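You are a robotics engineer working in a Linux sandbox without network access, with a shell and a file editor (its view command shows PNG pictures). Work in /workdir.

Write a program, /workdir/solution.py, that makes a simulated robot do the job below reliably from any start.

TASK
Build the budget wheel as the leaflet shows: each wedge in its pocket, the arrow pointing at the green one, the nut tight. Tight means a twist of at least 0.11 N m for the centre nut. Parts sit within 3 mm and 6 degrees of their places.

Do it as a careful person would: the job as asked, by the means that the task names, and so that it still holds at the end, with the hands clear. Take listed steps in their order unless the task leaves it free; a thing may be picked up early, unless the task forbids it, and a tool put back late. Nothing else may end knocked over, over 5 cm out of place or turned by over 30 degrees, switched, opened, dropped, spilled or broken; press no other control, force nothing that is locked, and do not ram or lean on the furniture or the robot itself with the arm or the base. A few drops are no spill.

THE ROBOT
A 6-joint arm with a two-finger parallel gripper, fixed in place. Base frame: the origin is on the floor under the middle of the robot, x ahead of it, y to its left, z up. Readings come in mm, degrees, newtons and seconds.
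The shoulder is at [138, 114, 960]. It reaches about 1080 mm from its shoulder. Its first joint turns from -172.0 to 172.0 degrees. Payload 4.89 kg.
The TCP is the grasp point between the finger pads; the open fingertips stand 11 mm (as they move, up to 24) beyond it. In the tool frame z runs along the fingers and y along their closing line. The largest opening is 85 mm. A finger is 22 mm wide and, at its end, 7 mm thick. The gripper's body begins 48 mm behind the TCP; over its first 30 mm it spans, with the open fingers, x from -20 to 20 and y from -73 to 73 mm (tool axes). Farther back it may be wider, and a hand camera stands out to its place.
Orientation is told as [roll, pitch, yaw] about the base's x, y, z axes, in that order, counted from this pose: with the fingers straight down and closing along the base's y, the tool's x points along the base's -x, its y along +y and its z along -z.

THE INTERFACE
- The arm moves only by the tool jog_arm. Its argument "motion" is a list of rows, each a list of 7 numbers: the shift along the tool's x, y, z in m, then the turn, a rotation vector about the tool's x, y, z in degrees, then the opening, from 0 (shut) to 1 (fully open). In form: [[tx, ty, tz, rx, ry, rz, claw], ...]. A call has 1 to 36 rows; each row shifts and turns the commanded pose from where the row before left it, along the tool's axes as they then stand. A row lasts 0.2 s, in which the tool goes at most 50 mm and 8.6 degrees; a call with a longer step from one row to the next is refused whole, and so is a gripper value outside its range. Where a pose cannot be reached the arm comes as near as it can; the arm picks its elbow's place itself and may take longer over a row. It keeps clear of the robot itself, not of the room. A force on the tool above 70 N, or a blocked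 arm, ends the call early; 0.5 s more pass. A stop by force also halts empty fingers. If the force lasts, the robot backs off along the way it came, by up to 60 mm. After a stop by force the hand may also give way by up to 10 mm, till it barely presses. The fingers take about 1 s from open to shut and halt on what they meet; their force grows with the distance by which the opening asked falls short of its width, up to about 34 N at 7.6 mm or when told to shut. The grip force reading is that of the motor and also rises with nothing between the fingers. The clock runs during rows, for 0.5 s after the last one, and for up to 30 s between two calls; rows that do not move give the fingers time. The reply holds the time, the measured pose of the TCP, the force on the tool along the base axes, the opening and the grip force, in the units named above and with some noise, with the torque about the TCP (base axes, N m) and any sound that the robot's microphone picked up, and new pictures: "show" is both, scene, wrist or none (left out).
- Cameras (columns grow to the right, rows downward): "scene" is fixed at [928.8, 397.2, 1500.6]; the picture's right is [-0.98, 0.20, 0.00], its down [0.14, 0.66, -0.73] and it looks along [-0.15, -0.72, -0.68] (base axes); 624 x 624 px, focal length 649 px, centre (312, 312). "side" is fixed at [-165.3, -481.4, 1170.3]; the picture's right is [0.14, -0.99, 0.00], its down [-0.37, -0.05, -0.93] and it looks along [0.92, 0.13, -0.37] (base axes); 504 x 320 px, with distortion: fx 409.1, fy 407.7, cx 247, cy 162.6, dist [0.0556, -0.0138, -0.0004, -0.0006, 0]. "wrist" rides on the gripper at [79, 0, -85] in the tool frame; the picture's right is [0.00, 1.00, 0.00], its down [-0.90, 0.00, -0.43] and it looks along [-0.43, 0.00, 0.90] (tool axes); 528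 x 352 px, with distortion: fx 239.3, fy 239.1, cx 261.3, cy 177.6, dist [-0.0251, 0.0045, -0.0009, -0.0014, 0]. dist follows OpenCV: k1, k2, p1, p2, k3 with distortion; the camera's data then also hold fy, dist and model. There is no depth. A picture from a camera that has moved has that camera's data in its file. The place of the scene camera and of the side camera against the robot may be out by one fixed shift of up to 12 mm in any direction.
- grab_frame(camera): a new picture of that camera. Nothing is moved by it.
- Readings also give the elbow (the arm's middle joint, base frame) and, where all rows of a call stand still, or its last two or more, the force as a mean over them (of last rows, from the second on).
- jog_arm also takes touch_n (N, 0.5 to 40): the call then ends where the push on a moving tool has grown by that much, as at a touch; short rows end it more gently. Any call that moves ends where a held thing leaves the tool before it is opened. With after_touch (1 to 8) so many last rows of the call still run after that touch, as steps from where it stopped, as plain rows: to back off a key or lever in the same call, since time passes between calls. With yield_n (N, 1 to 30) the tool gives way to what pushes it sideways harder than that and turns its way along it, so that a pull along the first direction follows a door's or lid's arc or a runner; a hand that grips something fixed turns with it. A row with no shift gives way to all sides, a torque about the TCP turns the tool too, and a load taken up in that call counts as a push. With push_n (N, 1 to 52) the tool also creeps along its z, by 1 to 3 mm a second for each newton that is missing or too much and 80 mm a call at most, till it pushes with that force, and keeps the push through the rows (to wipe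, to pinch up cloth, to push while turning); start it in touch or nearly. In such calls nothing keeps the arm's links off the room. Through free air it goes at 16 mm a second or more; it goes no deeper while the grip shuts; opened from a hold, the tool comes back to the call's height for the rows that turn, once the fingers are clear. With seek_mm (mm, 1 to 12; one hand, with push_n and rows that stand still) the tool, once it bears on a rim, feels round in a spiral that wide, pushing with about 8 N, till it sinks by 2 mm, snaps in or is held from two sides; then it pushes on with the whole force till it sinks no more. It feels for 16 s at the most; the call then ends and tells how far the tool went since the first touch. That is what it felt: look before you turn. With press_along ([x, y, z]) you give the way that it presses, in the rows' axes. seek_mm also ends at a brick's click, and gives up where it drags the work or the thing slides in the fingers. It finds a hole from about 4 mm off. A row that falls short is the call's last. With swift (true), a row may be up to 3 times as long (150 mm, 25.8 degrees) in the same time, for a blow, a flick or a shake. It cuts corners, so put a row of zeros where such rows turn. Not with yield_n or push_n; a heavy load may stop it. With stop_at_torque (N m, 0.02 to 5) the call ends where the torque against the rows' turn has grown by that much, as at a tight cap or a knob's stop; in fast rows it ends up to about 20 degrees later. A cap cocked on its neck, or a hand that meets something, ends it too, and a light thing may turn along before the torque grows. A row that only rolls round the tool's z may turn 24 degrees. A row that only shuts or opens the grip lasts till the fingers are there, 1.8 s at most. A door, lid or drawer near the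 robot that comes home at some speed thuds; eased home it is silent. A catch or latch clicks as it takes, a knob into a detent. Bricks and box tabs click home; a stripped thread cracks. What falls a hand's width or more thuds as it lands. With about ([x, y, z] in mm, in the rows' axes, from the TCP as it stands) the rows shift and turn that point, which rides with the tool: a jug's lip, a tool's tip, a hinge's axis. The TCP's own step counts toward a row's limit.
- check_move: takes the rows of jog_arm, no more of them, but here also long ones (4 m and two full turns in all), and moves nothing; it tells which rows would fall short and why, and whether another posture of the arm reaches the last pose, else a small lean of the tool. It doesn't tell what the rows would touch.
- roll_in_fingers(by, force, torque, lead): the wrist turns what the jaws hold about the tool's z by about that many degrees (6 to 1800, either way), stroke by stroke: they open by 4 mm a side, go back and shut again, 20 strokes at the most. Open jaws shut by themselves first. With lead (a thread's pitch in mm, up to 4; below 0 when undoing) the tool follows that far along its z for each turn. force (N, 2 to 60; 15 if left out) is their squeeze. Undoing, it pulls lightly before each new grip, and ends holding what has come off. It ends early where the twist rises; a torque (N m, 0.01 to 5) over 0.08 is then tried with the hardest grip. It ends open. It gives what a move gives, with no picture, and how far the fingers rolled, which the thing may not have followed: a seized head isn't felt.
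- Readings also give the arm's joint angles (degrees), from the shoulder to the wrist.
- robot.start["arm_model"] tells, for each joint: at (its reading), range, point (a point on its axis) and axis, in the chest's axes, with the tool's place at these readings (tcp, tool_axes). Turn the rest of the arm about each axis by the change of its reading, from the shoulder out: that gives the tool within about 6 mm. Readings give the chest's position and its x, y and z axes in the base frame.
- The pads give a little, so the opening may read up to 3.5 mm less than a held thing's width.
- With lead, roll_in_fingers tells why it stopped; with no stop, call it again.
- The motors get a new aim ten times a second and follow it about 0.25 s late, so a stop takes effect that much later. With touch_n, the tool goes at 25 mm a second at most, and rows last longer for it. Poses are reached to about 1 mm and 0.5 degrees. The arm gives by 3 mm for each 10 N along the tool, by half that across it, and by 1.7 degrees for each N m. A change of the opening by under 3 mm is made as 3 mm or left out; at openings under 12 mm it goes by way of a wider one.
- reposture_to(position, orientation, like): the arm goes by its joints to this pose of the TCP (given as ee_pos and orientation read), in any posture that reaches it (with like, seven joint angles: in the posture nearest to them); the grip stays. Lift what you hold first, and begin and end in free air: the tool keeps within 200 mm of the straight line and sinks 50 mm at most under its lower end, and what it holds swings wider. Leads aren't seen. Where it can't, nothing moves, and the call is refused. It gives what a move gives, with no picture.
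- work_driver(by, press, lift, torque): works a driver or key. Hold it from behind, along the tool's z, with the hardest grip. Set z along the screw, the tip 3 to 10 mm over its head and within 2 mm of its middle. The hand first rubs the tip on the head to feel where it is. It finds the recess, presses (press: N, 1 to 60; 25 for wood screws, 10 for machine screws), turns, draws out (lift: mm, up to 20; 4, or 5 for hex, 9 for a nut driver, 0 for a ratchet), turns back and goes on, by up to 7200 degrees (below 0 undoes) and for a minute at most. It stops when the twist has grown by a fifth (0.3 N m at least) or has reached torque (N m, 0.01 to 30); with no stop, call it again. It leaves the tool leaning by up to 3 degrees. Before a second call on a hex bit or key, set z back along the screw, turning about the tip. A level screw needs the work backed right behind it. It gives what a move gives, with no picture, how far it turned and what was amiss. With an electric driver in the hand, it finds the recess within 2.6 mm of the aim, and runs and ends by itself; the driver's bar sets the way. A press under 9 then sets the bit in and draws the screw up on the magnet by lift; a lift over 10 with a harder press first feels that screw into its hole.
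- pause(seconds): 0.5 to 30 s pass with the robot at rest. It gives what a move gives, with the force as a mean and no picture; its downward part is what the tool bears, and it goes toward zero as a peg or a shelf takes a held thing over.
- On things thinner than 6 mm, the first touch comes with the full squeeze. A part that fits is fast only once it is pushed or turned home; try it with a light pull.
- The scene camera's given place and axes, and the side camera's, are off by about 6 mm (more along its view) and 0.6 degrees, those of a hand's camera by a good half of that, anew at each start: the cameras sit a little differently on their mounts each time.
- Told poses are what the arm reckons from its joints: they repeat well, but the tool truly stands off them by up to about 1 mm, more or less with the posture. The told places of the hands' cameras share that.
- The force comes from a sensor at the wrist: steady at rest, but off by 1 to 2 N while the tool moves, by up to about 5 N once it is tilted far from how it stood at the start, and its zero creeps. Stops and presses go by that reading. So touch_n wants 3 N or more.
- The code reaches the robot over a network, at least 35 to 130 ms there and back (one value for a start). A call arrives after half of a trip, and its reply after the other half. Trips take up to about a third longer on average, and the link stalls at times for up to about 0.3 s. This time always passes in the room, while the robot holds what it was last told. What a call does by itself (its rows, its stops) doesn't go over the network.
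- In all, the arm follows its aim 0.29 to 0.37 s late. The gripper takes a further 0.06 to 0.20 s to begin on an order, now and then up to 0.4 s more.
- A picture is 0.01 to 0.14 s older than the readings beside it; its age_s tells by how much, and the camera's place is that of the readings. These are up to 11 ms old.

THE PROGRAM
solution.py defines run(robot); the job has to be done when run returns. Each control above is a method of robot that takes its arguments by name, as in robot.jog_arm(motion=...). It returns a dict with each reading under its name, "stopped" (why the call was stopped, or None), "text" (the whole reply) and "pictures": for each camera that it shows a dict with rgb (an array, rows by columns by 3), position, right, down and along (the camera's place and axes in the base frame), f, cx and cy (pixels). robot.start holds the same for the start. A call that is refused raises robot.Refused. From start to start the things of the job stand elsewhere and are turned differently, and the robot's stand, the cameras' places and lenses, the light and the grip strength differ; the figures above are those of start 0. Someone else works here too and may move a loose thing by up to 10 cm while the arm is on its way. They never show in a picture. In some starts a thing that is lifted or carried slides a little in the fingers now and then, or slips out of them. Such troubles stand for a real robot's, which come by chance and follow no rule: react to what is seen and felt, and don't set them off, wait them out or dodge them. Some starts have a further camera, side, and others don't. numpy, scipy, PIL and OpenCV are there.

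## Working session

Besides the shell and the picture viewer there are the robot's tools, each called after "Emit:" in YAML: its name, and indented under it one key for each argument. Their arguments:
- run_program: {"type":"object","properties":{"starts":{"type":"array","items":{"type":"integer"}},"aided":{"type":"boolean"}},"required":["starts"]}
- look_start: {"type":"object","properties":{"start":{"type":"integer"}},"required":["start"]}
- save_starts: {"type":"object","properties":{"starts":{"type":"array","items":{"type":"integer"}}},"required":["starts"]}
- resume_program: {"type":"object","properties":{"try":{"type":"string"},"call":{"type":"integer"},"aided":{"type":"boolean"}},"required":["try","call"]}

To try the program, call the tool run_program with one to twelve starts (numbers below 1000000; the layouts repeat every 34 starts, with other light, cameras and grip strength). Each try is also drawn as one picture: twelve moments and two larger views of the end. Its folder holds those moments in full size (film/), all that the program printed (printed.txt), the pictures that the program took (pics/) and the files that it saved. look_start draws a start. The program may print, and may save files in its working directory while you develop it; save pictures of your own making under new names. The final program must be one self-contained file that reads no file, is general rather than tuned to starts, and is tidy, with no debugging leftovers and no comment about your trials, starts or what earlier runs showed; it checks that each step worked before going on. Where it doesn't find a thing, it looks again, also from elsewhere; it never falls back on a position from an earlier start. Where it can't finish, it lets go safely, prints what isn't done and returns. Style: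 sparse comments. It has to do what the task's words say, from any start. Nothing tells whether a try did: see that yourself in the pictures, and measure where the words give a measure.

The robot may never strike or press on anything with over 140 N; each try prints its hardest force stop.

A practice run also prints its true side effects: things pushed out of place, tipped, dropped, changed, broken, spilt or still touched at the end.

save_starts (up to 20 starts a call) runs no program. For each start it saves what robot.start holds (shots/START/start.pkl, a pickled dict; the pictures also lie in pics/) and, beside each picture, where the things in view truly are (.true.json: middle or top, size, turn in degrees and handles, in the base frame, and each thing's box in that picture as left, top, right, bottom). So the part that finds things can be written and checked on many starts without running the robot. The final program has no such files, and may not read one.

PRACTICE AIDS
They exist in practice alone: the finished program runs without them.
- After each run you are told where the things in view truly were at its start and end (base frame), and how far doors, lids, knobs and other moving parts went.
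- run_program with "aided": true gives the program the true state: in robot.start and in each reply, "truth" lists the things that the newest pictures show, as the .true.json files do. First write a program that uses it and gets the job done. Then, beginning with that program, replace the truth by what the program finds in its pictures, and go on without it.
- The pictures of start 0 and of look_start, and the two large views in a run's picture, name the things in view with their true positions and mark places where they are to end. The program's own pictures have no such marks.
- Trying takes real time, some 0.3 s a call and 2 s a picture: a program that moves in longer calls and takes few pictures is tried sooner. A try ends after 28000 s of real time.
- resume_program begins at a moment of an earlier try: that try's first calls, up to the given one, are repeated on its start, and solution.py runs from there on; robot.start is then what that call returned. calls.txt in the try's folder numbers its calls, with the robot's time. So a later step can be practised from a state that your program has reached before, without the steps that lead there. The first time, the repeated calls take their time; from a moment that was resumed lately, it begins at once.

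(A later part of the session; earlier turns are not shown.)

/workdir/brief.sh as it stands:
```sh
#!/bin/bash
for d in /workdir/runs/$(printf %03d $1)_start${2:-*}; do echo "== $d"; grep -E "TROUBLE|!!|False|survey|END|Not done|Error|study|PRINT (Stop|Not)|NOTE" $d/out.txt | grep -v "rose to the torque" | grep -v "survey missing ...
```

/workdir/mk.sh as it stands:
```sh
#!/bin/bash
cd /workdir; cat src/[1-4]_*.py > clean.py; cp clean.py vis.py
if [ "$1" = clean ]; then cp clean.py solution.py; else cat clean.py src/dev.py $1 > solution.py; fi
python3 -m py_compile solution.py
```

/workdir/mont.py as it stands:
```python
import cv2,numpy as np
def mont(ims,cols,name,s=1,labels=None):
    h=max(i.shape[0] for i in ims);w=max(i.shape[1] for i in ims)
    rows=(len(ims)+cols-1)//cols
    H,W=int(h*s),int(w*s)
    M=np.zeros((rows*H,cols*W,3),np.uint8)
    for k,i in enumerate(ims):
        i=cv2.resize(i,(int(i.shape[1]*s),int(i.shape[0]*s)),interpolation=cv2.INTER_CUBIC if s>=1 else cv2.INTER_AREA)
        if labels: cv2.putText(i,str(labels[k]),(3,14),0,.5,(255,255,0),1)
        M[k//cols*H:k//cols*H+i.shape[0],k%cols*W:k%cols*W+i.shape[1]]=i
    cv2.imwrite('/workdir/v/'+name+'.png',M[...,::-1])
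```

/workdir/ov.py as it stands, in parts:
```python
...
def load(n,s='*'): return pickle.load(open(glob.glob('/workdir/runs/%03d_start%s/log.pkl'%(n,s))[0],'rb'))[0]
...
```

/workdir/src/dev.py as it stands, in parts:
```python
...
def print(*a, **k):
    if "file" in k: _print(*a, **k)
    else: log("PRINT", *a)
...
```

Emit:
run_program:
  starts: [3400,5104,7010,9023,11236,20417,31562,45879,60331,77148]

```text
start 3400: the program ran to its end; ended at 826 s after 342 calls; force stops 0; side effects: none; picture: runs/020_start3400/film.png
truly, at the start (base frame, mm): round budget board middle [654.0, -285.0, 772.0], turned -123.0 degrees; blue wedge middle [575.0, -704.0, 757.0], turned -137.0 degrees; orange wedge middle [882.0, -187.0, 757.0], turned 40.0 degrees; purple wedge middle [496.0, -392.0, 757.0], turned 25.0 degrees; green wedge middle [457.0, -582.0, 757.0], turned -23.0 degrees; red wedge middle [878.0, -21.0, 757.0], turned 160.0 degrees; teal wedge middle [602.0, -570.0, 757.0], turned 54.0 degrees; yellow wedge middle [796.0, -100.0, 757.0], turned -37.0 degrees; pink wedge middle [377.0, -480.0, 757.0], turned 167.0 degrees; hub disc middle [988.0, -58.0, 745.0], turned 53.0 degrees; pointer arrow middle [597.0, -477.0, 745.0], turned -138.0 degrees; centre nut middle [678.0, -599.0, 748.0], turned -38.0 degrees
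truly, at the end (base frame, mm): round budget board middle [653.0, -284.0, 772.0], turned -123.0 degrees; blue wedge middle [675.0, -232.0, 775.0], turned 68.0 degrees; orange wedge middle [606.0, -253.0, 775.0], turned 147.0 degrees; purple wedge middle [598.0, -297.0, 775.0], turned -166.0 degrees; green wedge middle [622.0, -331.0, 775.0], turned -123.0 degrees; red wedge middle [666.0, -338.0, 775.0], turned -77.0 degrees; teal wedge middle [696.0, -320.0, 775.0], turned -41.0 degrees; yellow wedge middle [708.0, -297.0, 775.0], turned -13.0 degrees; pink wedge middle [709.0, -276.0, 775.0], turned 8.0 degrees; hub disc middle [653.0, -284.0, 777.0], turned 25.0 degrees; pointer arrow middle [646.0, -295.0, 787.0], turned -123.0 degrees; centre nut middle [653.0, -284.0, 800.0], turned -33.0 degrees; wheel leaflet middle [1070.0, -243.0, 873.0], turned -135.0 degrees
orange: it slipped out of the fingers
The wheel is built and its nut is tight.

start 5104: the program ran to its end; ended at 837 s after 369 calls; force stops 0; side effects: none; picture: runs/020_start5104/film.png
truly, at the start (base frame, mm): round budget board middle [662.0, -340.0, 772.0], turned 131.0 degrees; blue wedge middle [598.0, -664.0, 757.0], turned 133.0 degrees; orange wedge middle [853.0, -220.0, 757.0], turned 42.0 degrees; purple wedge middle [462.0, -403.0, 757.0], turned -124.0 degrees; green wedge middle [468.0, -614.0, 757.0], turned -131.0 degrees; red wedge middle [927.0, -103.0, 757.0], turned 7.0 degrees; teal wedge middle [594.0, -532.0, 757.0], turned -156.0 degrees; yellow wedge middle [740.0, -143.0, 757.0], turned 102.0 degrees; pink wedge middle [401.0, -480.0, 757.0], turned 161.0 degrees; hub disc middle [1054.0, -28.0, 745.0], turned -63.0 degrees;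 pointer arrow middle [514.0, -479.0, 745.0], turned -148.0 degrees; centre nut middle [711.0, -500.0, 748.0], turned 118.0 degrees
truly, at the end (base frame, mm): round budget board middle [662.0, -340.0, 772.0], turned 131.0 degrees; blue wedge middle [706.0, -375.0, 775.0], turned -39.0 degrees; orange wedge middle [704.0, -303.0, 775.0], turned 41.0 degrees; purple wedge middle [665.0, -284.0, 775.0], turned 88.0 degrees; green wedge middle [625.0, -297.0, 775.0], turned 131.0 degrees; red wedge middle [606.0, -338.0, 775.0], turned 177.0 degrees; teal wedge middle [615.0, -371.0, 775.0], turned -146.0 degrees; yellow wedge middle [634.0, -390.0, 775.0], turned -119.0 degrees; pink wedge middle [654.0, -396.0, 775.0], turned -98.0 degrees; hub disc middle [662.0, -340.0, 777.0], turned -83.0 degrees; pointer arrow middle [652.0, -330.0, 787.0], turned 131.0 degrees; centre nut middle [662.0, -340.0, 800.0], turned 117.0 degrees; wheel leaflet middle [1062.0, -243.0, 873.0], turned -135.0 degrees
truly, parts that move: third window handle turns from 0 (shut) to 90 (open) degrees: 0 at the start, 0 to 0 on the way, 0 at the end
blue: it slipped out of the fingers
hub: it slipped out of the fingers
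The wheel is built and its nut is tight.

start 7010: the program ran to its end; ended at 1854 s after 816 calls; force stops 0; side effects: none; picture: runs/020_start7010/film.png
truly, at the start (base frame, mm): round budget board middle [618.0, -522.0, 772.0], turned -131.0 degrees; blue wedge middle [496.0, -864.0, 757.0], turned 83.0 degrees; orange wedge middle [739.0, -370.0, 757.0], turned -119.0 degrees; purple wedge middle [362.0, -583.0, 757.0], turned -5.0 degrees; green wedge middle [393.0, -740.0, 757.0], turned -129.0 degrees; red wedge middle [879.0, -195.0, 757.0], turned 33.0 degrees; teal wedge middle [575.0, -753.0, 757.0], turned 133.0 degrees; yellow wedge middle [609.0, -299.0, 757.0], turned -109.0 degrees; pink wedge middle [293.0, -652.0, 757.0], turned -62.0 degrees; hub disc middle [727.0, -211.0, 745.0], turned -49.0 degrees; pointer arrow middle [475.0, -629.0, 745.0], turned 0.0 degrees; centre nut middle [671.0, -689.0, 748.0], turned -174.0 degrees
truly, at the end (base frame, mm): round budget board middle [560.0, -478.0, 772.0], turned -132.0 degrees; blue wedge middle [589.0, -430.0, 775.0], turned 59.0 degrees; orange wedge middle [518.0, -440.0, 775.0], turned 139.0 degrees; purple wedge middle [504.0, -483.0, 775.0], turned -175.0 degrees; green wedge middle [522.0, -520.0, 775.0], turned -131.0 degrees; red wedge middle [566.0, -533.0, 775.0], turned -85.0 degrees; teal wedge middle [597.0, -520.0, 775.0], turned -49.0 degrees; yellow wedge middle [613.0, -499.0, 775.0], turned -22.0 degrees; pink wedge middle [258.0, -660.0, 747.0], turned -70.0 degrees; hub disc middle [727.0, -211.0, 745.0], turned -49.0 degrees; pointer arrow middle [475.0, -629.0, 745.0], turned 0.0 degrees; centre nut middle [671.0, -689.0, 748.0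], turned -174.0 degrees
truly, parts that move: third window handle turns from 0 (shut) to 90 (open) degrees: 0 at the start, 0 to 0 on the way, 0 at the end
teal: it slipped out of the fingers
pink: it slipped out of the fingers
pink: it was not found face up
pink: it was not found face up
pink: it was not found face up
pink: it was not found face up
pink: it was not found face up
pink: it was not found face up
Stopped: pink could not be fitted
Not fitted: pink, hub, arrow, nut

start 9023: the program ran to its end; ended at 1000 s after 465 calls; force stops 0; side effects: none; picture: runs/020_start9023/film.png
truly, at the start (base frame, mm): round budget board middle [628.0, -436.0, 772.0], turned 127.0 degrees; blue wedge middle [559.0, -827.0, 757.0], turned -138.0 degrees; orange wedge middle [826.0, -310.0, 757.0], turned 137.0 degrees; purple wedge middle [370.0, -520.0, 757.0], turned -127.0 degrees; green wedge middle [441.0, -701.0, 757.0], turned 38.0 degrees; red wedge middle [802.0, -127.0, 757.0], turned 125.0 degrees; teal wedge middle [586.0, -671.0, 757.0], turned 1.0 degrees; yellow wedge middle [708.0, -217.0, 757.0], turned -104.0 degrees; pink wedge middle [340.0, -655.0, 757.0], turned -103.0 degrees; hub disc middle [893.0, -212.0, 745.0], turned -171.0 degrees; pointer arrow middle [491.0, -598.0, 745.0], turned -134.0 degrees; centre nut middle [684.0, -741.0, 748.0], turned 173.0 degrees
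truly, at the end (base frame, mm): round budget board middle [631.0, -439.0, 772.0], turned 127.0 degrees; blue wedge middle [673.0, -476.0, 775.0], turned -42.0 degrees; orange wedge middle [677.0, -405.0, 775.0], turned 37.0 degrees; purple wedge middle [637.0, -383.0, 775.0], turned 84.0 degrees; green wedge middle [597.0, -394.0, 775.0], turned 127.0 degrees; red wedge middle [575.0, -433.0, 775.0], turned 174.0 degrees; teal wedge middle [582.0, -466.0, 775.0], turned -150.0 degrees; yellow wedge middle [600.0, -485.0, 775.0], turned -123.0 degrees; pink wedge middle [620.0, -494.0, 775.0], turned -101.0 degrees; hub disc middle [632.0, -438.0, 777.0], turned 161.0 degrees; pointer arrow middle [623.0, -428.0, 787.0], turned 127.0 degrees; centre nut middle [631.0, -439.0, 800.0], turned 175.0 degrees; wheel leaflet middle [1035.0, -349.0, 873.0], turned -135.0 degrees
truly, parts that move: third window handle turns from 0 (shut) to 90 (open) degrees: 0 at the start, 0 to 0 on the way, 0 at the end
blue: it slipped out of the fingers
arrow: it would not go in
The wheel is built and its nut is tight.

start 11236: the program ran to its end; ended at 790 s after 348 calls; force stops 0; side effects: none; picture: runs/020_start11236/film.png
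truly, at the start (base frame, mm): round budget board middle [636.0, -424.0, 772.0], turned -135.0 degrees; blue wedge middle [511.0, -751.0, 757.0], turned -129.0 degrees; orange wedge middle [858.0, -191.0, 757.0], turned -84.0 degrees; purple wedge middle [410.0, -434.0, 757.0], turned -153.0 degrees; green wedge middle [410.0, -636.0, 757.0], turned 70.0 degrees; red wedge middle [764.0, -104.0, 757.0], turned 119.0 degrees; teal wedge middle [576.0, -646.0, 757.0], turned 169.0 degrees; yellow wedge middle [737.0, -229.0, 757.0], turned -59.0 degrees; pink wedge middle [336.0, -588.0, 757.0], turned 41.0 degrees; hub disc middle [959.0, -86.0, 745.0], turned 72.0 degrees; pointer arrow middle [475.0, -546.0, 745.0], turned 153.0 degrees; centre nut middle [702.0, -645.0, 748.0], turned -116.0 degrees
truly, at the end (base frame, mm): round budget board middle [636.0, -424.0, 772.0], turned -135.0 degrees; blue wedge middle [668.0, -377.0, 775.0], turned 56.0 degrees; orange wedge middle [596.0, -384.0, 775.0], turned 135.0 degrees; purple wedge middle [580.0, -425.0, 775.0], turned -178.0 degrees; green wedge middle [596.0, -464.0, 775.0], turned -135.0 degrees; red wedge middle [638.0, -480.0, 775.0], turned -88.0 degrees; teal wedge middle [671.0, -469.0, 775.0], turned -52.0 degrees; yellow wedge middle [687.0, -448.0, 775.0], turned -25.0 degrees; pink wedge middle [692.0, -427.0, 775.0], turned -4.0 degrees; hub disc middle [636.0, -424.0, 777.0], turned 35.0 degrees; pointer arrow middle [626.0, -434.0, 787.0], turned -134.0 degrees; centre nut middle [636.0, -424.0, 800.0], turned -129.0 degrees; wheel leaflet middle [1000.0, -314.0, 873.0], turned -135.0 degrees
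truly, parts that move: third window handle turns from 0 (shut) to 90 (open) degrees: 0 at the start, 0 to 0 on the way, 0 at the end
green: it slipped out of the fingers
The wheel is built and its nut is tight.

start 20417: the program ran to its end; ended at 778 s after 316 calls; force stops 0; side effects: none; picture: runs/020_start20417/film.png
truly, at the start (base frame, mm): round budget board middle [515.0, -304.0, 772.0], turned 53.0 degrees; blue wedge middle [466.0, -717.0, 757.0], turned 72.0 degrees; orange wedge middle [706.0, -210.0, 757.0], turned -108.0 degrees; purple wedge middle [352.0, -371.0, 757.0], turned 135.0 degrees; green wedge middle [347.0, -582.0, 757.0], turned 125.0 degrees; red wedge middle [807.0, -97.0, 757.0], turned -165.0 degrees; teal wedge middle [650.0, -565.0, 757.0], turned 49.0 degrees; yellow wedge middle [611.0, -137.0, 757.0], turned 33.0 degrees; pink wedge middle [293.0, -486.0, 757.0], turned -3.0 degrees; hub disc middle [631.0, -436.0, 745.0], turned -35.0 degrees; pointer arrow middle [470.0, -502.0, 745.0], turned -118.0 degrees; centre nut middle [560.0, -587.0, 748.0], turned -57.0 degrees
truly, at the end (base frame, mm): round budget board middle [515.0, -304.0, 772.0], turned 53.0 degrees; blue wedge middle [489.0, -355.0, 775.0], turned -117.0 degrees; orange wedge middle [560.0, -339.0, 775.0], turned -37.0 degrees; purple wedge middle [570.0, -295.0, 775.0], turned 10.0 degrees; green wedge middle [549.0, -259.0, 775.0], turned 53.0 degrees; red wedge middle [506.0, -249.0, 775.0], turned 100.0 degrees; teal wedge middle [474.0, -265.0, 775.0], turned 136.0 degrees; yellow wedge middle [461.0, -288.0, 775.0], turned 162.0 degrees; pink wedge middle [458.0, -308.0, 775.0], turned -176.0 degrees;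 hub disc middle [515.0, -305.0, 777.0], turned -33.0 degrees; pointer arrow middle [523.0, -294.0, 787.0], turned 53.0 degrees; centre nut middle [515.0, -304.0, 800.0], turned -24.0 degrees; wheel leaflet middle [929.0, -243.0, 873.0], turned -135.0 degrees
The wheel is built and its nut is tight.

start 31562: the program ran to its end; ended at 731 s after 324 calls; force stops 0; side effects: none; picture: runs/020_start31562/film.png
truly, at the start (base frame, mm): round budget board middle [673.0, -319.0, 772.0], turned -137.0 degrees; blue wedge middle [541.0, -632.0, 757.0], turned -134.0 degrees; orange wedge middle [808.0, -149.0, 757.0], turned 45.0 degrees; purple wedge middle [469.0, -370.0, 757.0], turned -22.0 degrees; green wedge middle [429.0, -547.0, 757.0], turned -135.0 degrees; red wedge middle [816.0, 11.0, 757.0], turned 35.0 degrees; teal wedge middle [633.0, -552.0, 757.0], turned 147.0 degrees; yellow wedge middle [636.0, -97.0, 757.0], turned -113.0 degrees; pink wedge middle [364.0, -434.0, 757.0], turned 31.0 degrees; hub disc middle [899.0, -77.0, 745.0], turned -163.0 degrees; pointer arrow middle [512.0, -478.0, 745.0], turned -161.0 degrees; centre nut middle [598.0, -459.0, 748.0], turned 71.0 degrees
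truly, at the end (base frame, mm): round budget board middle [673.0, -319.0, 772.0], turned -142.0 degrees; blue wedge middle [710.0, -276.0, 775.0], turned 49.0 degrees; orange wedge middle [638.0, -274.0, 775.0], turned 128.0 degrees; purple wedge middle [617.0, -314.0, 775.0], turned 175.0 degrees; green wedge middle [629.0, -353.0, 775.0], turned -142.0 degrees; red wedge middle [669.0, -375.0, 775.0], turned -95.0 degrees; teal wedge middle [702.0, -367.0, 775.0], turned -59.0 degrees; yellow wedge middle [721.0, -349.0, 775.0], turned -32.0 degrees; pink wedge middle [729.0, -329.0, 775.0], turned -10.0 degrees; hub disc middle [674.0, -319.0, 777.0], turned 164.0 degrees; pointer arrow middle [663.0, -327.0, 787.0], turned -142.0 degrees; centre nut middle [673.0, -319.0, 800.0], turned 68.0 degrees; wheel leaflet middle [1035.0, -208.0, 873.0], turned -135.0 degrees
The wheel is built and its nut is tight.

start 45879: the program ran to its end; ended at 771 s after 322 calls; force stops 0; side effects: none; picture: runs/020_start45879/film.png
truly, at the start (base frame, mm): round budget board middle [628.0, -436.0, 772.0], turned 127.0 degrees; blue wedge middle [559.0, -827.0, 757.0], turned -138.0 degrees; orange wedge middle [826.0, -310.0, 757.0], turned 137.0 degrees; purple wedge middle [370.0, -520.0, 757.0], turned -127.0 degrees; green wedge middle [441.0, -701.0, 757.0], turned 38.0 degrees; red wedge middle [802.0, -127.0, 757.0], turned 125.0 degrees; teal wedge middle [586.0, -671.0, 757.0], turned 1.0 degrees; yellow wedge middle [708.0, -217.0, 757.0], turned -104.0 degrees; pink wedge middle [340.0, -655.0, 757.0], turned -103.0 degrees; hub disc middle [893.0, -212.0, 745.0], turned -171.0 degrees; pointer arrow middle [491.0, -598.0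, 745.0], turned -134.0 degrees; centre nut middle [684.0, -741.0, 748.0], turned 173.0 degrees
truly, at the end (base frame, mm): round budget board middle [628.0, -435.0, 772.0], turned 127.0 degrees; blue wedge middle [670.0, -473.0, 775.0], turned -42.0 degrees; orange wedge middle [673.0, -401.0, 775.0], turned 37.0 degrees; purple wedge middle [634.0, -379.0, 775.0], turned 84.0 degrees; green wedge middle [593.0, -390.0, 775.0], turned 127.0 degrees; red wedge middle [572.0, -429.0, 775.0], turned 174.0 degrees; teal wedge middle [579.0, -463.0, 775.0], turned -150.0 degrees; yellow wedge middle [597.0, -482.0, 775.0], turned -123.0 degrees; pink wedge middle [616.0, -491.0, 775.0], turned -101.0 degrees; hub disc middle [628.0, -435.0, 777.0], turned 161.0 degrees; pointer arrow middle [619.0, -424.0, 787.0], turned 127.0 degrees; centre nut middle [628.0, -435.0, 800.0], turned 174.0 degrees; wheel leaflet middle [1035.0, -349.0, 873.0], turned -135.0 degrees
truly, parts that move: third window handle turns from 0 (shut) to 90 (open) degrees: 0 at the start, 0 to 0 on the way, 0 at the end
The wheel is built and its nut is tight.

start 60331: the program ran to its end; ended at 799 s after 336 calls; force stops 0; side effects: none; picture: runs/020_start60331/film.png
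truly, at the start (base frame, mm): round budget board middle [672.0, -318.0, 772.0], turned -135.0 degrees; blue wedge middle [643.0, -599.0, 757.0], turned -141.0 degrees; orange wedge middle [768.0, -147.0, 757.0], turned 32.0 degrees; purple wedge middle [458.0, -359.0, 757.0], turned -145.0 degrees; green wedge middle [456.0, -564.0, 757.0], turned -160.0 degrees; red wedge middle [973.0, 21.0, 757.0], turned 120.0 degrees; teal wedge middle [571.0, -504.0, 757.0], turned -139.0 degrees; yellow wedge middle [812.0, 6.0, 757.0], turned -32.0 degrees; pink wedge middle [339.0, -471.0, 757.0], turned 19.0 degrees; hub disc middle [932.0, -100.0, 745.0], turned -120.0 degrees; pointer arrow middle [525.0, -431.0, 745.0], turned 156.0 degrees; centre nut middle [787.0, -413.0, 748.0], turned 118.0 degrees
truly, at the end (base frame, mm): round budget board middle [671.0, -318.0, 772.0], turned -146.0 degrees; blue wedge middle [711.0, -278.0, 775.0], turned 45.0 degrees; orange wedge middle [640.0, -271.0, 775.0], turned 124.0 degrees; purple wedge middle [615.0, -308.0, 775.0], turned 171.0 degrees; green wedge middle [624.0, -349.0, 775.0], turned -146.0 degrees; red wedge middle [662.0, -373.0, 775.0], turned -99.0 degrees; teal wedge middle [696.0, -368.0, 775.0], turned -63.0 degrees; yellow wedge middle [716.0, -351.0, 775.0], turned -36.0 degrees; pink wedge middle [726.0, -332.0, 775.0], turned -15.0 degrees; hub disc middle [671.0, -317.0, 777.0], turned -150.0 degrees; pointer arrow middle [659.0, -325.0, 787.0], turned -147.0 degrees; centre nut middle [671.0, -318.0, 800.0], turned 98.0 degrees; wheel leaflet middle [1035.0, -208.0, 873.0], turned -135.0 degrees
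truly, parts that move: third window handle turns from 0 (shut) to 90 (open) degrees: 0 at the start, 0 to 0 on the way, 0 at the end
The wheel is built and its nut is tight.

start 77148: the program ran to its end; ended at 867 s after 364 calls; force stops 0; side effects: none; picture: runs/020_start77148/film.png
truly, at the start (base frame, mm): round budget board middle [617.0, -349.0, 772.0], turned -51.0 degrees; blue wedge middle [508.0, -714.0, 757.0], turned 96.0 degrees; orange wedge middle [792.0, -202.0, 757.0], turned 49.0 degrees; purple wedge middle [390.0, -434.0, 757.0], turned 70.0 degrees; green wedge middle [418.0, -586.0, 757.0], turned 171.0 degrees; red wedge middle [750.0, -84.0, 757.0], turned 31.0 degrees; teal wedge middle [635.0, -620.0, 757.0], turned -91.0 degrees; yellow wedge middle [664.0, -143.0, 757.0], turned -67.0 degrees; pink wedge middle [302.0, -509.0, 757.0], turned -131.0 degrees; hub disc middle [950.0, -53.0, 745.0], turned -139.0 degrees; pointer arrow middle [558.0, -544.0, 745.0], turned 171.0 degrees; centre nut middle [803.0, -452.0, 748.0], turned 101.0 degrees
truly, at the end (base frame, mm): round budget board middle [617.0, -348.0, 772.0], turned -51.0 degrees; blue wedge middle [574.0, -312.0, 775.0], turned 140.0 degrees; orange wedge middle [574.0, -384.0, 775.0], turned -141.0 degrees; purple wedge middle [614.0, -404.0, 775.0], turned -94.0 degrees; green wedge middle [653.0, -392.0, 775.0], turned -51.0 degrees; red wedge middle [674.0, -352.0, 775.0], turned -4.0 degrees; teal wedge middle [666.0, -319.0, 775.0], turned 32.0 degrees; yellow wedge middle [647.0, -300.0, 775.0], turned 59.0 degrees; pink wedge middle [627.0, -293.0, 775.0], turned 81.0 degrees; hub disc middle [618.0, -349.0, 777.0],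 turned -177.0 degrees; pointer arrow middle [626.0, -359.0, 787.0], turned -51.0 degrees; centre nut middle [617.0, -348.0, 800.0], turned 88.0 degrees; wheel leaflet middle [1000.0, -243.0, 873.0], turned -135.0 degrees
truly, parts that move: third window handle turns from 0 (shut) to 90 (open) degrees: 0 at the start, 0 to 0 on the way, 0 at the end
The wheel is built and its nut is tight.
```

```bash
cd /workdir && cp solution.py good_020.py; cp -r src src_020; ls runs/020_start7010/pics | grep png | awk 'NR>55 && NR<85' | tr '\n' ' '; grep -n -v "jog_arm\|grab_frame" runs/020_start7010/calls.txt | head -5; tail -45 runs/020_start60331/calls.txt | awk '{print $4}' | uniq -c;  tail -45 runs/020_start31562/calls.txt | awk '{print $4}' | uniq -c; ./mk.sh
```

```text
198_wrist.png 201_wrist.png 204_wrist.png 211_scene.png 213_wrist.png 215_wrist.png 217_wrist.png 219_wrist.png 223_wrist.png 228_wrist.png 232_wrist.png 240_wrist.png 242_wrist.png 245_wrist.png 248_wrist.png 253_wrist.png 256_wrist.png 264_wrist.png 266_wrist.png 268_wrist.png 272_wrist.png 279_scene.png 281_wrist.png 283_wrist.png 285_wrist.png 287_wrist.png 290_wrist.png 292_wrist.png 294_wrist.png       1 jog_arm
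      2 roll_in_fingers
      1 jog_arm
      1 roll_in_fingers
     36 jog_arm
      1 grab_frame
      1 jog_arm
      1 grab_frame
      1 jog_arm
      1 jog_arm
      1 roll_in_fingers
      1 jog_arm
      1 roll_in_fingers
     37 jog_arm
      1 grab_frame
      1 jog_arm
      1 grab_frame
      1 jog_arm
```

Emit:
run_program:
  starts: [60331,9023,7010]
  aided: true

```text
start 60331: the program ran to its end; ended at 832 s after 351 calls; force stops 0; side effects: none; picture: runs/021_start60331/film.png
truly, at the start (base frame, mm): round budget board middle [672.0, -318.0, 772.0], turned -135.0 degrees; blue wedge middle [643.0, -599.0, 757.0], turned -141.0 degrees; orange wedge middle [768.0, -147.0, 757.0], turned 32.0 degrees; purple wedge middle [458.0, -359.0, 757.0], turned -145.0 degrees; green wedge middle [456.0, -564.0, 757.0], turned -160.0 degrees; red wedge middle [973.0, 21.0, 757.0], turned 120.0 degrees; teal wedge middle [571.0, -504.0, 757.0], turned -139.0 degrees; yellow wedge middle [812.0, 6.0, 757.0], turned -32.0 degrees; pink wedge middle [339.0, -471.0, 757.0], turned 19.0 degrees; hub disc middle [932.0, -100.0, 745.0], turned -120.0 degrees; pointer arrow middle [525.0, -431.0, 745.0], turned 156.0 degrees; centre nut middle [787.0, -413.0, 748.0], turned 118.0 degrees
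truly, at the end (base frame, mm): round budget board middle [670.0, -320.0, 772.0], turned -153.0 degrees; blue wedge middle [714.0, -286.0, 775.0], turned 38.0 degrees; orange wedge middle [644.0, -271.0, 775.0], turned 117.0 degrees; purple wedge middle [615.0, -304.0, 775.0], turned 164.0 degrees; green wedge middle [619.0, -346.0, 775.0], turned -153.0 degrees; red wedge middle [654.0, -374.0, 775.0], turned -106.0 degrees; teal wedge middle [689.0, -373.0, 775.0], turned -70.0 degrees; yellow wedge middle [710.0, -359.0, 775.0], turned -43.0 degrees; pink wedge middle [722.0, -341.0, 775.0], turned -21.0 degrees; hub disc middle [670.0, -320.0, 777.0], turned -158.0 degrees; pointer arrow middle [657.0, -327.0, 787.0], turned -151.0 degrees; centre nut middle [670.0, -320.0, 800.0], turned 96.0 degrees; wheel leaflet middle [1035.0, -208.0, 873.0], turned -135.0 degrees
truly, parts that move: third window handle turns from 0 (shut) to 90 (open) degrees: 0 at the start, 0 to 0 on the way, 0 at the end

start 9023: the program ran to its end; ended at 884 s after 387 calls; force stops 0; side effects: none; picture: runs/021_start9023/film.png
truly, at the start (base frame, mm): round budget board middle [628.0, -436.0, 772.0], turned 127.0 degrees; blue wedge middle [559.0, -827.0, 757.0], turned -138.0 degrees; orange wedge middle [826.0, -310.0, 757.0], turned 137.0 degrees; purple wedge middle [370.0, -520.0, 757.0], turned -127.0 degrees; green wedge middle [441.0, -701.0, 757.0], turned 38.0 degrees; red wedge middle [802.0, -127.0, 757.0], turned 125.0 degrees; teal wedge middle [586.0, -671.0, 757.0], turned 1.0 degrees; yellow wedge middle [708.0, -217.0, 757.0], turned -104.0 degrees; pink wedge middle [340.0, -655.0, 757.0], turned -103.0 degrees; hub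 disc middle [893.0, -212.0, 745.0], turned -171.0 degrees; pointer arrow middle [491.0, -598.0, 745.0], turned -134.0 degrees; centre nut middle [684.0, -741.0, 748.0], turned 173.0 degrees
truly, at the end (base frame, mm): round budget board middle [686.0, -396.0, 772.0], turned 127.0 degrees; blue wedge middle [728.0, -435.0, 775.0], turned -42.0 degrees; orange wedge middle [731.0, -362.0, 775.0], turned 38.0 degrees; purple wedge middle [692.0, -340.0, 775.0], turned 84.0 degrees; green wedge middle [652.0, -352.0, 775.0], turned 127.0 degrees; red wedge middle [630.0, -391.0, 775.0], turned 174.0 degrees; teal wedge middle [638.0, -425.0, 775.0], turned -150.0 degrees; yellow wedge middle [655.0, -443.0, 775.0], turned -123.0 degrees; pink wedge middle [675.0, -452.0, 775.0], turned -101.0 degrees; hub disc middle [686.0, -396.0, 777.0], turned 166.0 degrees; pointer arrow middle [677.0, -385.0, 787.0], turned 128.0 degrees; centre nut middle [686.0, -396.0, 800.0], turned -180.0 degrees; wheel leaflet middle [1035.0, -349.0, 873.0], turned -135.0 degrees

start 7010: the program ran to its end; ended at 797 s after 347 calls; force stops 0; side effects: none; picture: runs/021_start7010/film.png
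truly, at the start (base frame, mm): round budget board middle [618.0, -522.0, 772.0], turned -131.0 degrees; blue wedge middle [496.0, -864.0, 757.0], turned 83.0 degrees; orange wedge middle [739.0, -370.0, 757.0], turned -119.0 degrees; purple wedge middle [362.0, -583.0, 757.0], turned -5.0 degrees; green wedge middle [393.0, -740.0, 757.0], turned -129.0 degrees; red wedge middle [879.0, -195.0, 757.0], turned 33.0 degrees; teal wedge middle [575.0, -753.0, 757.0], turned 133.0 degrees; yellow wedge middle [609.0, -299.0, 757.0], turned -109.0 degrees; pink wedge middle [293.0, -652.0, 757.0], turned -62.0 degrees; hub disc middle [727.0, -211.0, 745.0], turned -49.0 degrees; pointer arrow middle [475.0, -629.0, 745.0], turned 0.0 degrees; centre nut middle [671.0, -689.0, 748.0], turned -174.0 degrees
truly, at the end (base frame, mm): round budget board middle [618.0, -521.0, 772.0], turned -131.0 degrees; blue wedge middle [646.0, -472.0, 775.0], turned 60.0 degrees; orange wedge middle [575.0, -484.0, 775.0], turned 139.0 degrees; purple wedge middle [562.0, -528.0, 775.0], turned -174.0 degrees; green wedge middle [581.0, -564.0, 775.0], turned -131.0 degrees; red wedge middle [624.0, -577.0, 775.0], turned -84.0 degrees; teal wedge middle [656.0, -564.0, 775.0], turned -48.0 degrees; yellow wedge middle [671.0, -541.0, 775.0], turned -21.0 degrees; pink wedge middle [675.0, -520.0, 775.0], turned 1.0 degrees; hub disc middle [618.0, -521.0, 777.0], turned -72.0 degrees; pointer arrow middle [609.0, -531.0, 787.0], turned -131.0 degrees; centre nut middle [618.0, -521.0, 800.0], turned -171.0 degrees; wheel leaflet middle [988.0, -382.0, 873.0], turned -135.0 degrees
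truly, parts that move: third window handle turns from 0 (shut) to 90 (open) degrees: 0 at the start, 0 to 0 on the way, 0 at the end
```

```bash
cd /workdir && W=150 ./brief.sh 21 | grep -v "END\|PRINT"; cat > /tmp/a.py <<'E'
import pickle,glob,numpy as np,cv2
from mont import mont
for d in sorted(glob.glob('/workdir/runs/021*'))+sorted(glob.glob('/workdir/runs/018*')):
    S=pickle.load(open(d+'/log.pkl','rb'))[1]
    print(d[-6:],' '.join('%d'%round(100*S[i+1]['reply']['torque'][2]) for i in S if S[i]['ctx'][-1:]==['tighten']), [S[i+1]['reply']['grip_force'] for i in S if S[i]['ctx'][-1:]==['tighten']][1])
mont([cv2.imread('/workdir/runs/020_start7010/pics/%s_wrist.png'%n)[...,::-1] for n in (272,283,285,287)],2,'a',1.2)
E
./py /tmp/a.py; sed -n 270,281p runs/020_start7010/calls.txt; grep -h "rise" runs/021_start9023/out.txt | tail -22 | tr -s ' ' | cut -c1-100
```

```text
== /workdir/runs/021_start60331
[90 p28] !! ['stopped in row 5: the held thing left the tool; the commanded pose is now the measured one']
[90 p28] TROUBLE ['insert:purple'] it slipped out of the fingers
[102 p33] study purple True [0.97, 0.97, 0.39, 0.39] [ 444.92 -374. 740.25 -135.09 0. 0. ] vs true [ 0.2 0.3 0.2 -1.1] tilt 0
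[344 p86] tighten NOTE 0.16 32
== /workdir/runs/021_start7010
[340 p83] tighten NOTE 0.22 16
== /workdir/runs/021_start9023
[88 p30] !! ['stopped in row 5: the held thing left the tool; the commanded pose is now the measured one']
[88 p30] TROUBLE ['insert:orange'] it slipped out of the fingers
[100 p35] study orange True [0.97, 0.48, 0.51, 0.53] [ 808.05 -295.73 740.25 138.79 0. 0. ] vs true [ 0.2 -0.9 0.3 -0.2] tilt 0
[380 p99] tighten NOTE 0.25 6
t60331 2 5 4 3 -1 3 7 9 16 13 16 17 5 -8 5 8 6 2 4 6 7 1 5 6 5 4 2 0 9 10 5 1 44.5
rt7010 0 3 0 3 1 8 -5 -2 7 9 18 8 13 21 21 1 23.0
rt9023 -4 12 12 23 23 -2 24.2
tart10 4 -4 -6 -3 -2 17 12 12 -2 4 13 12 15 7 24 -1 33.8
tart11 8 11 11 34 2 32.4
tart17 -2 -1 -1 0 0 2 0 1 0 0 1 1 -1 0 0 1 1 0 -1 -2 5 14 13 16 5 5 6 9 -2 4 -9 -8 9 13 24 -1 27.8
tart25 -5 13 13 12 8 -5 -7 10 15 25 0 38.0
tart29 1 24 0 21.9
tart30 5 2 3 -2 16 1 19 3 15 16 7 21 13 25 3 44.4
tart31 1 7 4 4 3 0 -6 9 4 13 7 22 0 40.9
tart32 -1 6 10 12 11 19 -1 22.9
tart33 11 29 2 44.7
start7 6 -5 2 6 5 14 11 20 22 2 34.6
270 527.2 s grab_frame
271 530.1 s jog_arm
272 530.2 s grab_frame
273 532.3 s jog_arm
274 532.4 s grab_frame
275 535.7 s jog_arm
276 535.7 s grab_frame
277 538.3 s jog_arm
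278 538.3 s grab_frame
279 546.7 s jog_arm
280 546.7 s grab_frame
281 553.1 s jog_arm
[129 p40] rise 4.22 [ 0.07 -0.12 4.22 -0.02 -0.08 -0.17] [0.0, 0.7, 0.9]
[135 p41] rise 16.82 [ 0.2 0.72 16.82 -0.16 0.07 -0.34] [-0.6, -0.6, -1.1]
[136 p41] rise 1.12 [ 0.36 0.46 1.12 -0.16 0.07 -0.34] [-0.8, -0.5, 0.7]
[163 p47] rise 16.69 [ 0.14 0.33 16.69 -0.09 -0.08 0.28] [-0.9, -0.3, 0.0]
[164 p47] rise -1.11 [ 0.05 0.22 -1.11 -0.09 -0.06 0.18] [-0.4, -0.4, 0.4]
[183 p53] rise 17.3 [-0.27 -0.07 17.3 -0.27 0.18 0.02] [-0.3, 0.2, 0.6]
[184 p53] rise -0.5 [-0.36 0.01 -0.5 -0.27 0.18 0.02] [-0.2, -0.3, 1.2]
[209 p59] rise 16.81 [-0.01 -0.14 16.81 -0.1 0.1 -0.05] [-0.6, -0.5, -0.2]
[210 p59] rise -0.39 [-0.24 0.05 -0.39 -0.1 0.1 -0.05] [-0.8, -0.4, 2.1]
[236 p65] rise 16.65 [ 0.08 0.23 16.65 0.03 -0.01 0.12] [-0.6, -0.1, 0.0]
[237 p65] rise -0.55 [-0.11 0.36 -0.55 -0.07 -0.01 0.12] [-1.0, -0.4, 2.0]
[261 p71] rise 16.81 [-0.16 -0.12 16.81 -0.08 -0.18 0.06] [-1.1, -0.2, -0.1]
[262 p71] rise -0.89 [-0.14 0.25 -0.89 -0.08 -0.18 0.06] [-0.3, -0.5, 1.0]
[282 p77] rise 17.11 [-0.15 0.04 17.11 0.28 0.01 -0.11] [-0.1, 0.5, 0.3]
[283 p77] rise -0.39 [ 0.07 -0. -0.39 0.28 0.01 -0.11] [-1.0, 0.3, 1.4]
[305 p85] rise 22.21 [ 0.01 -0.12 22.21 -150.56 0.25 0.17] [-0.7, -0.7, 0.7]
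[306 p85] rise 0.01 [ 0.2 -0.14 0.01 -150.46 0.25 0.17] [-0.8, -0.4, 1.1]
[330 p91] rise 11.48 [-0.12 0.05 11.48 0.06 -0.15 0.14] [-1.3, -0.3, 0.7]
[331 p91] rise 1.18 [-0.7 -0.02 1.18 0.06 -0.15 0.14] [0.1, -0.8, 0.6]
[362 p99] rise 15.65 [ 0.33 -0.03 15.65 -110.68 0.24 0.17] [-0.8, -0.6, -0.1]
[363 p99] rise 6.25 [ -0.12 0.07 6.25 -110.68 0.24 0.17] [-0.7, -0.1, 0.9]
[363 p99] rise 6.25 [ -0.12 0.07 6.25 -110.68 0.24 0.17] [-0.7, -0.1, 0.9]
```

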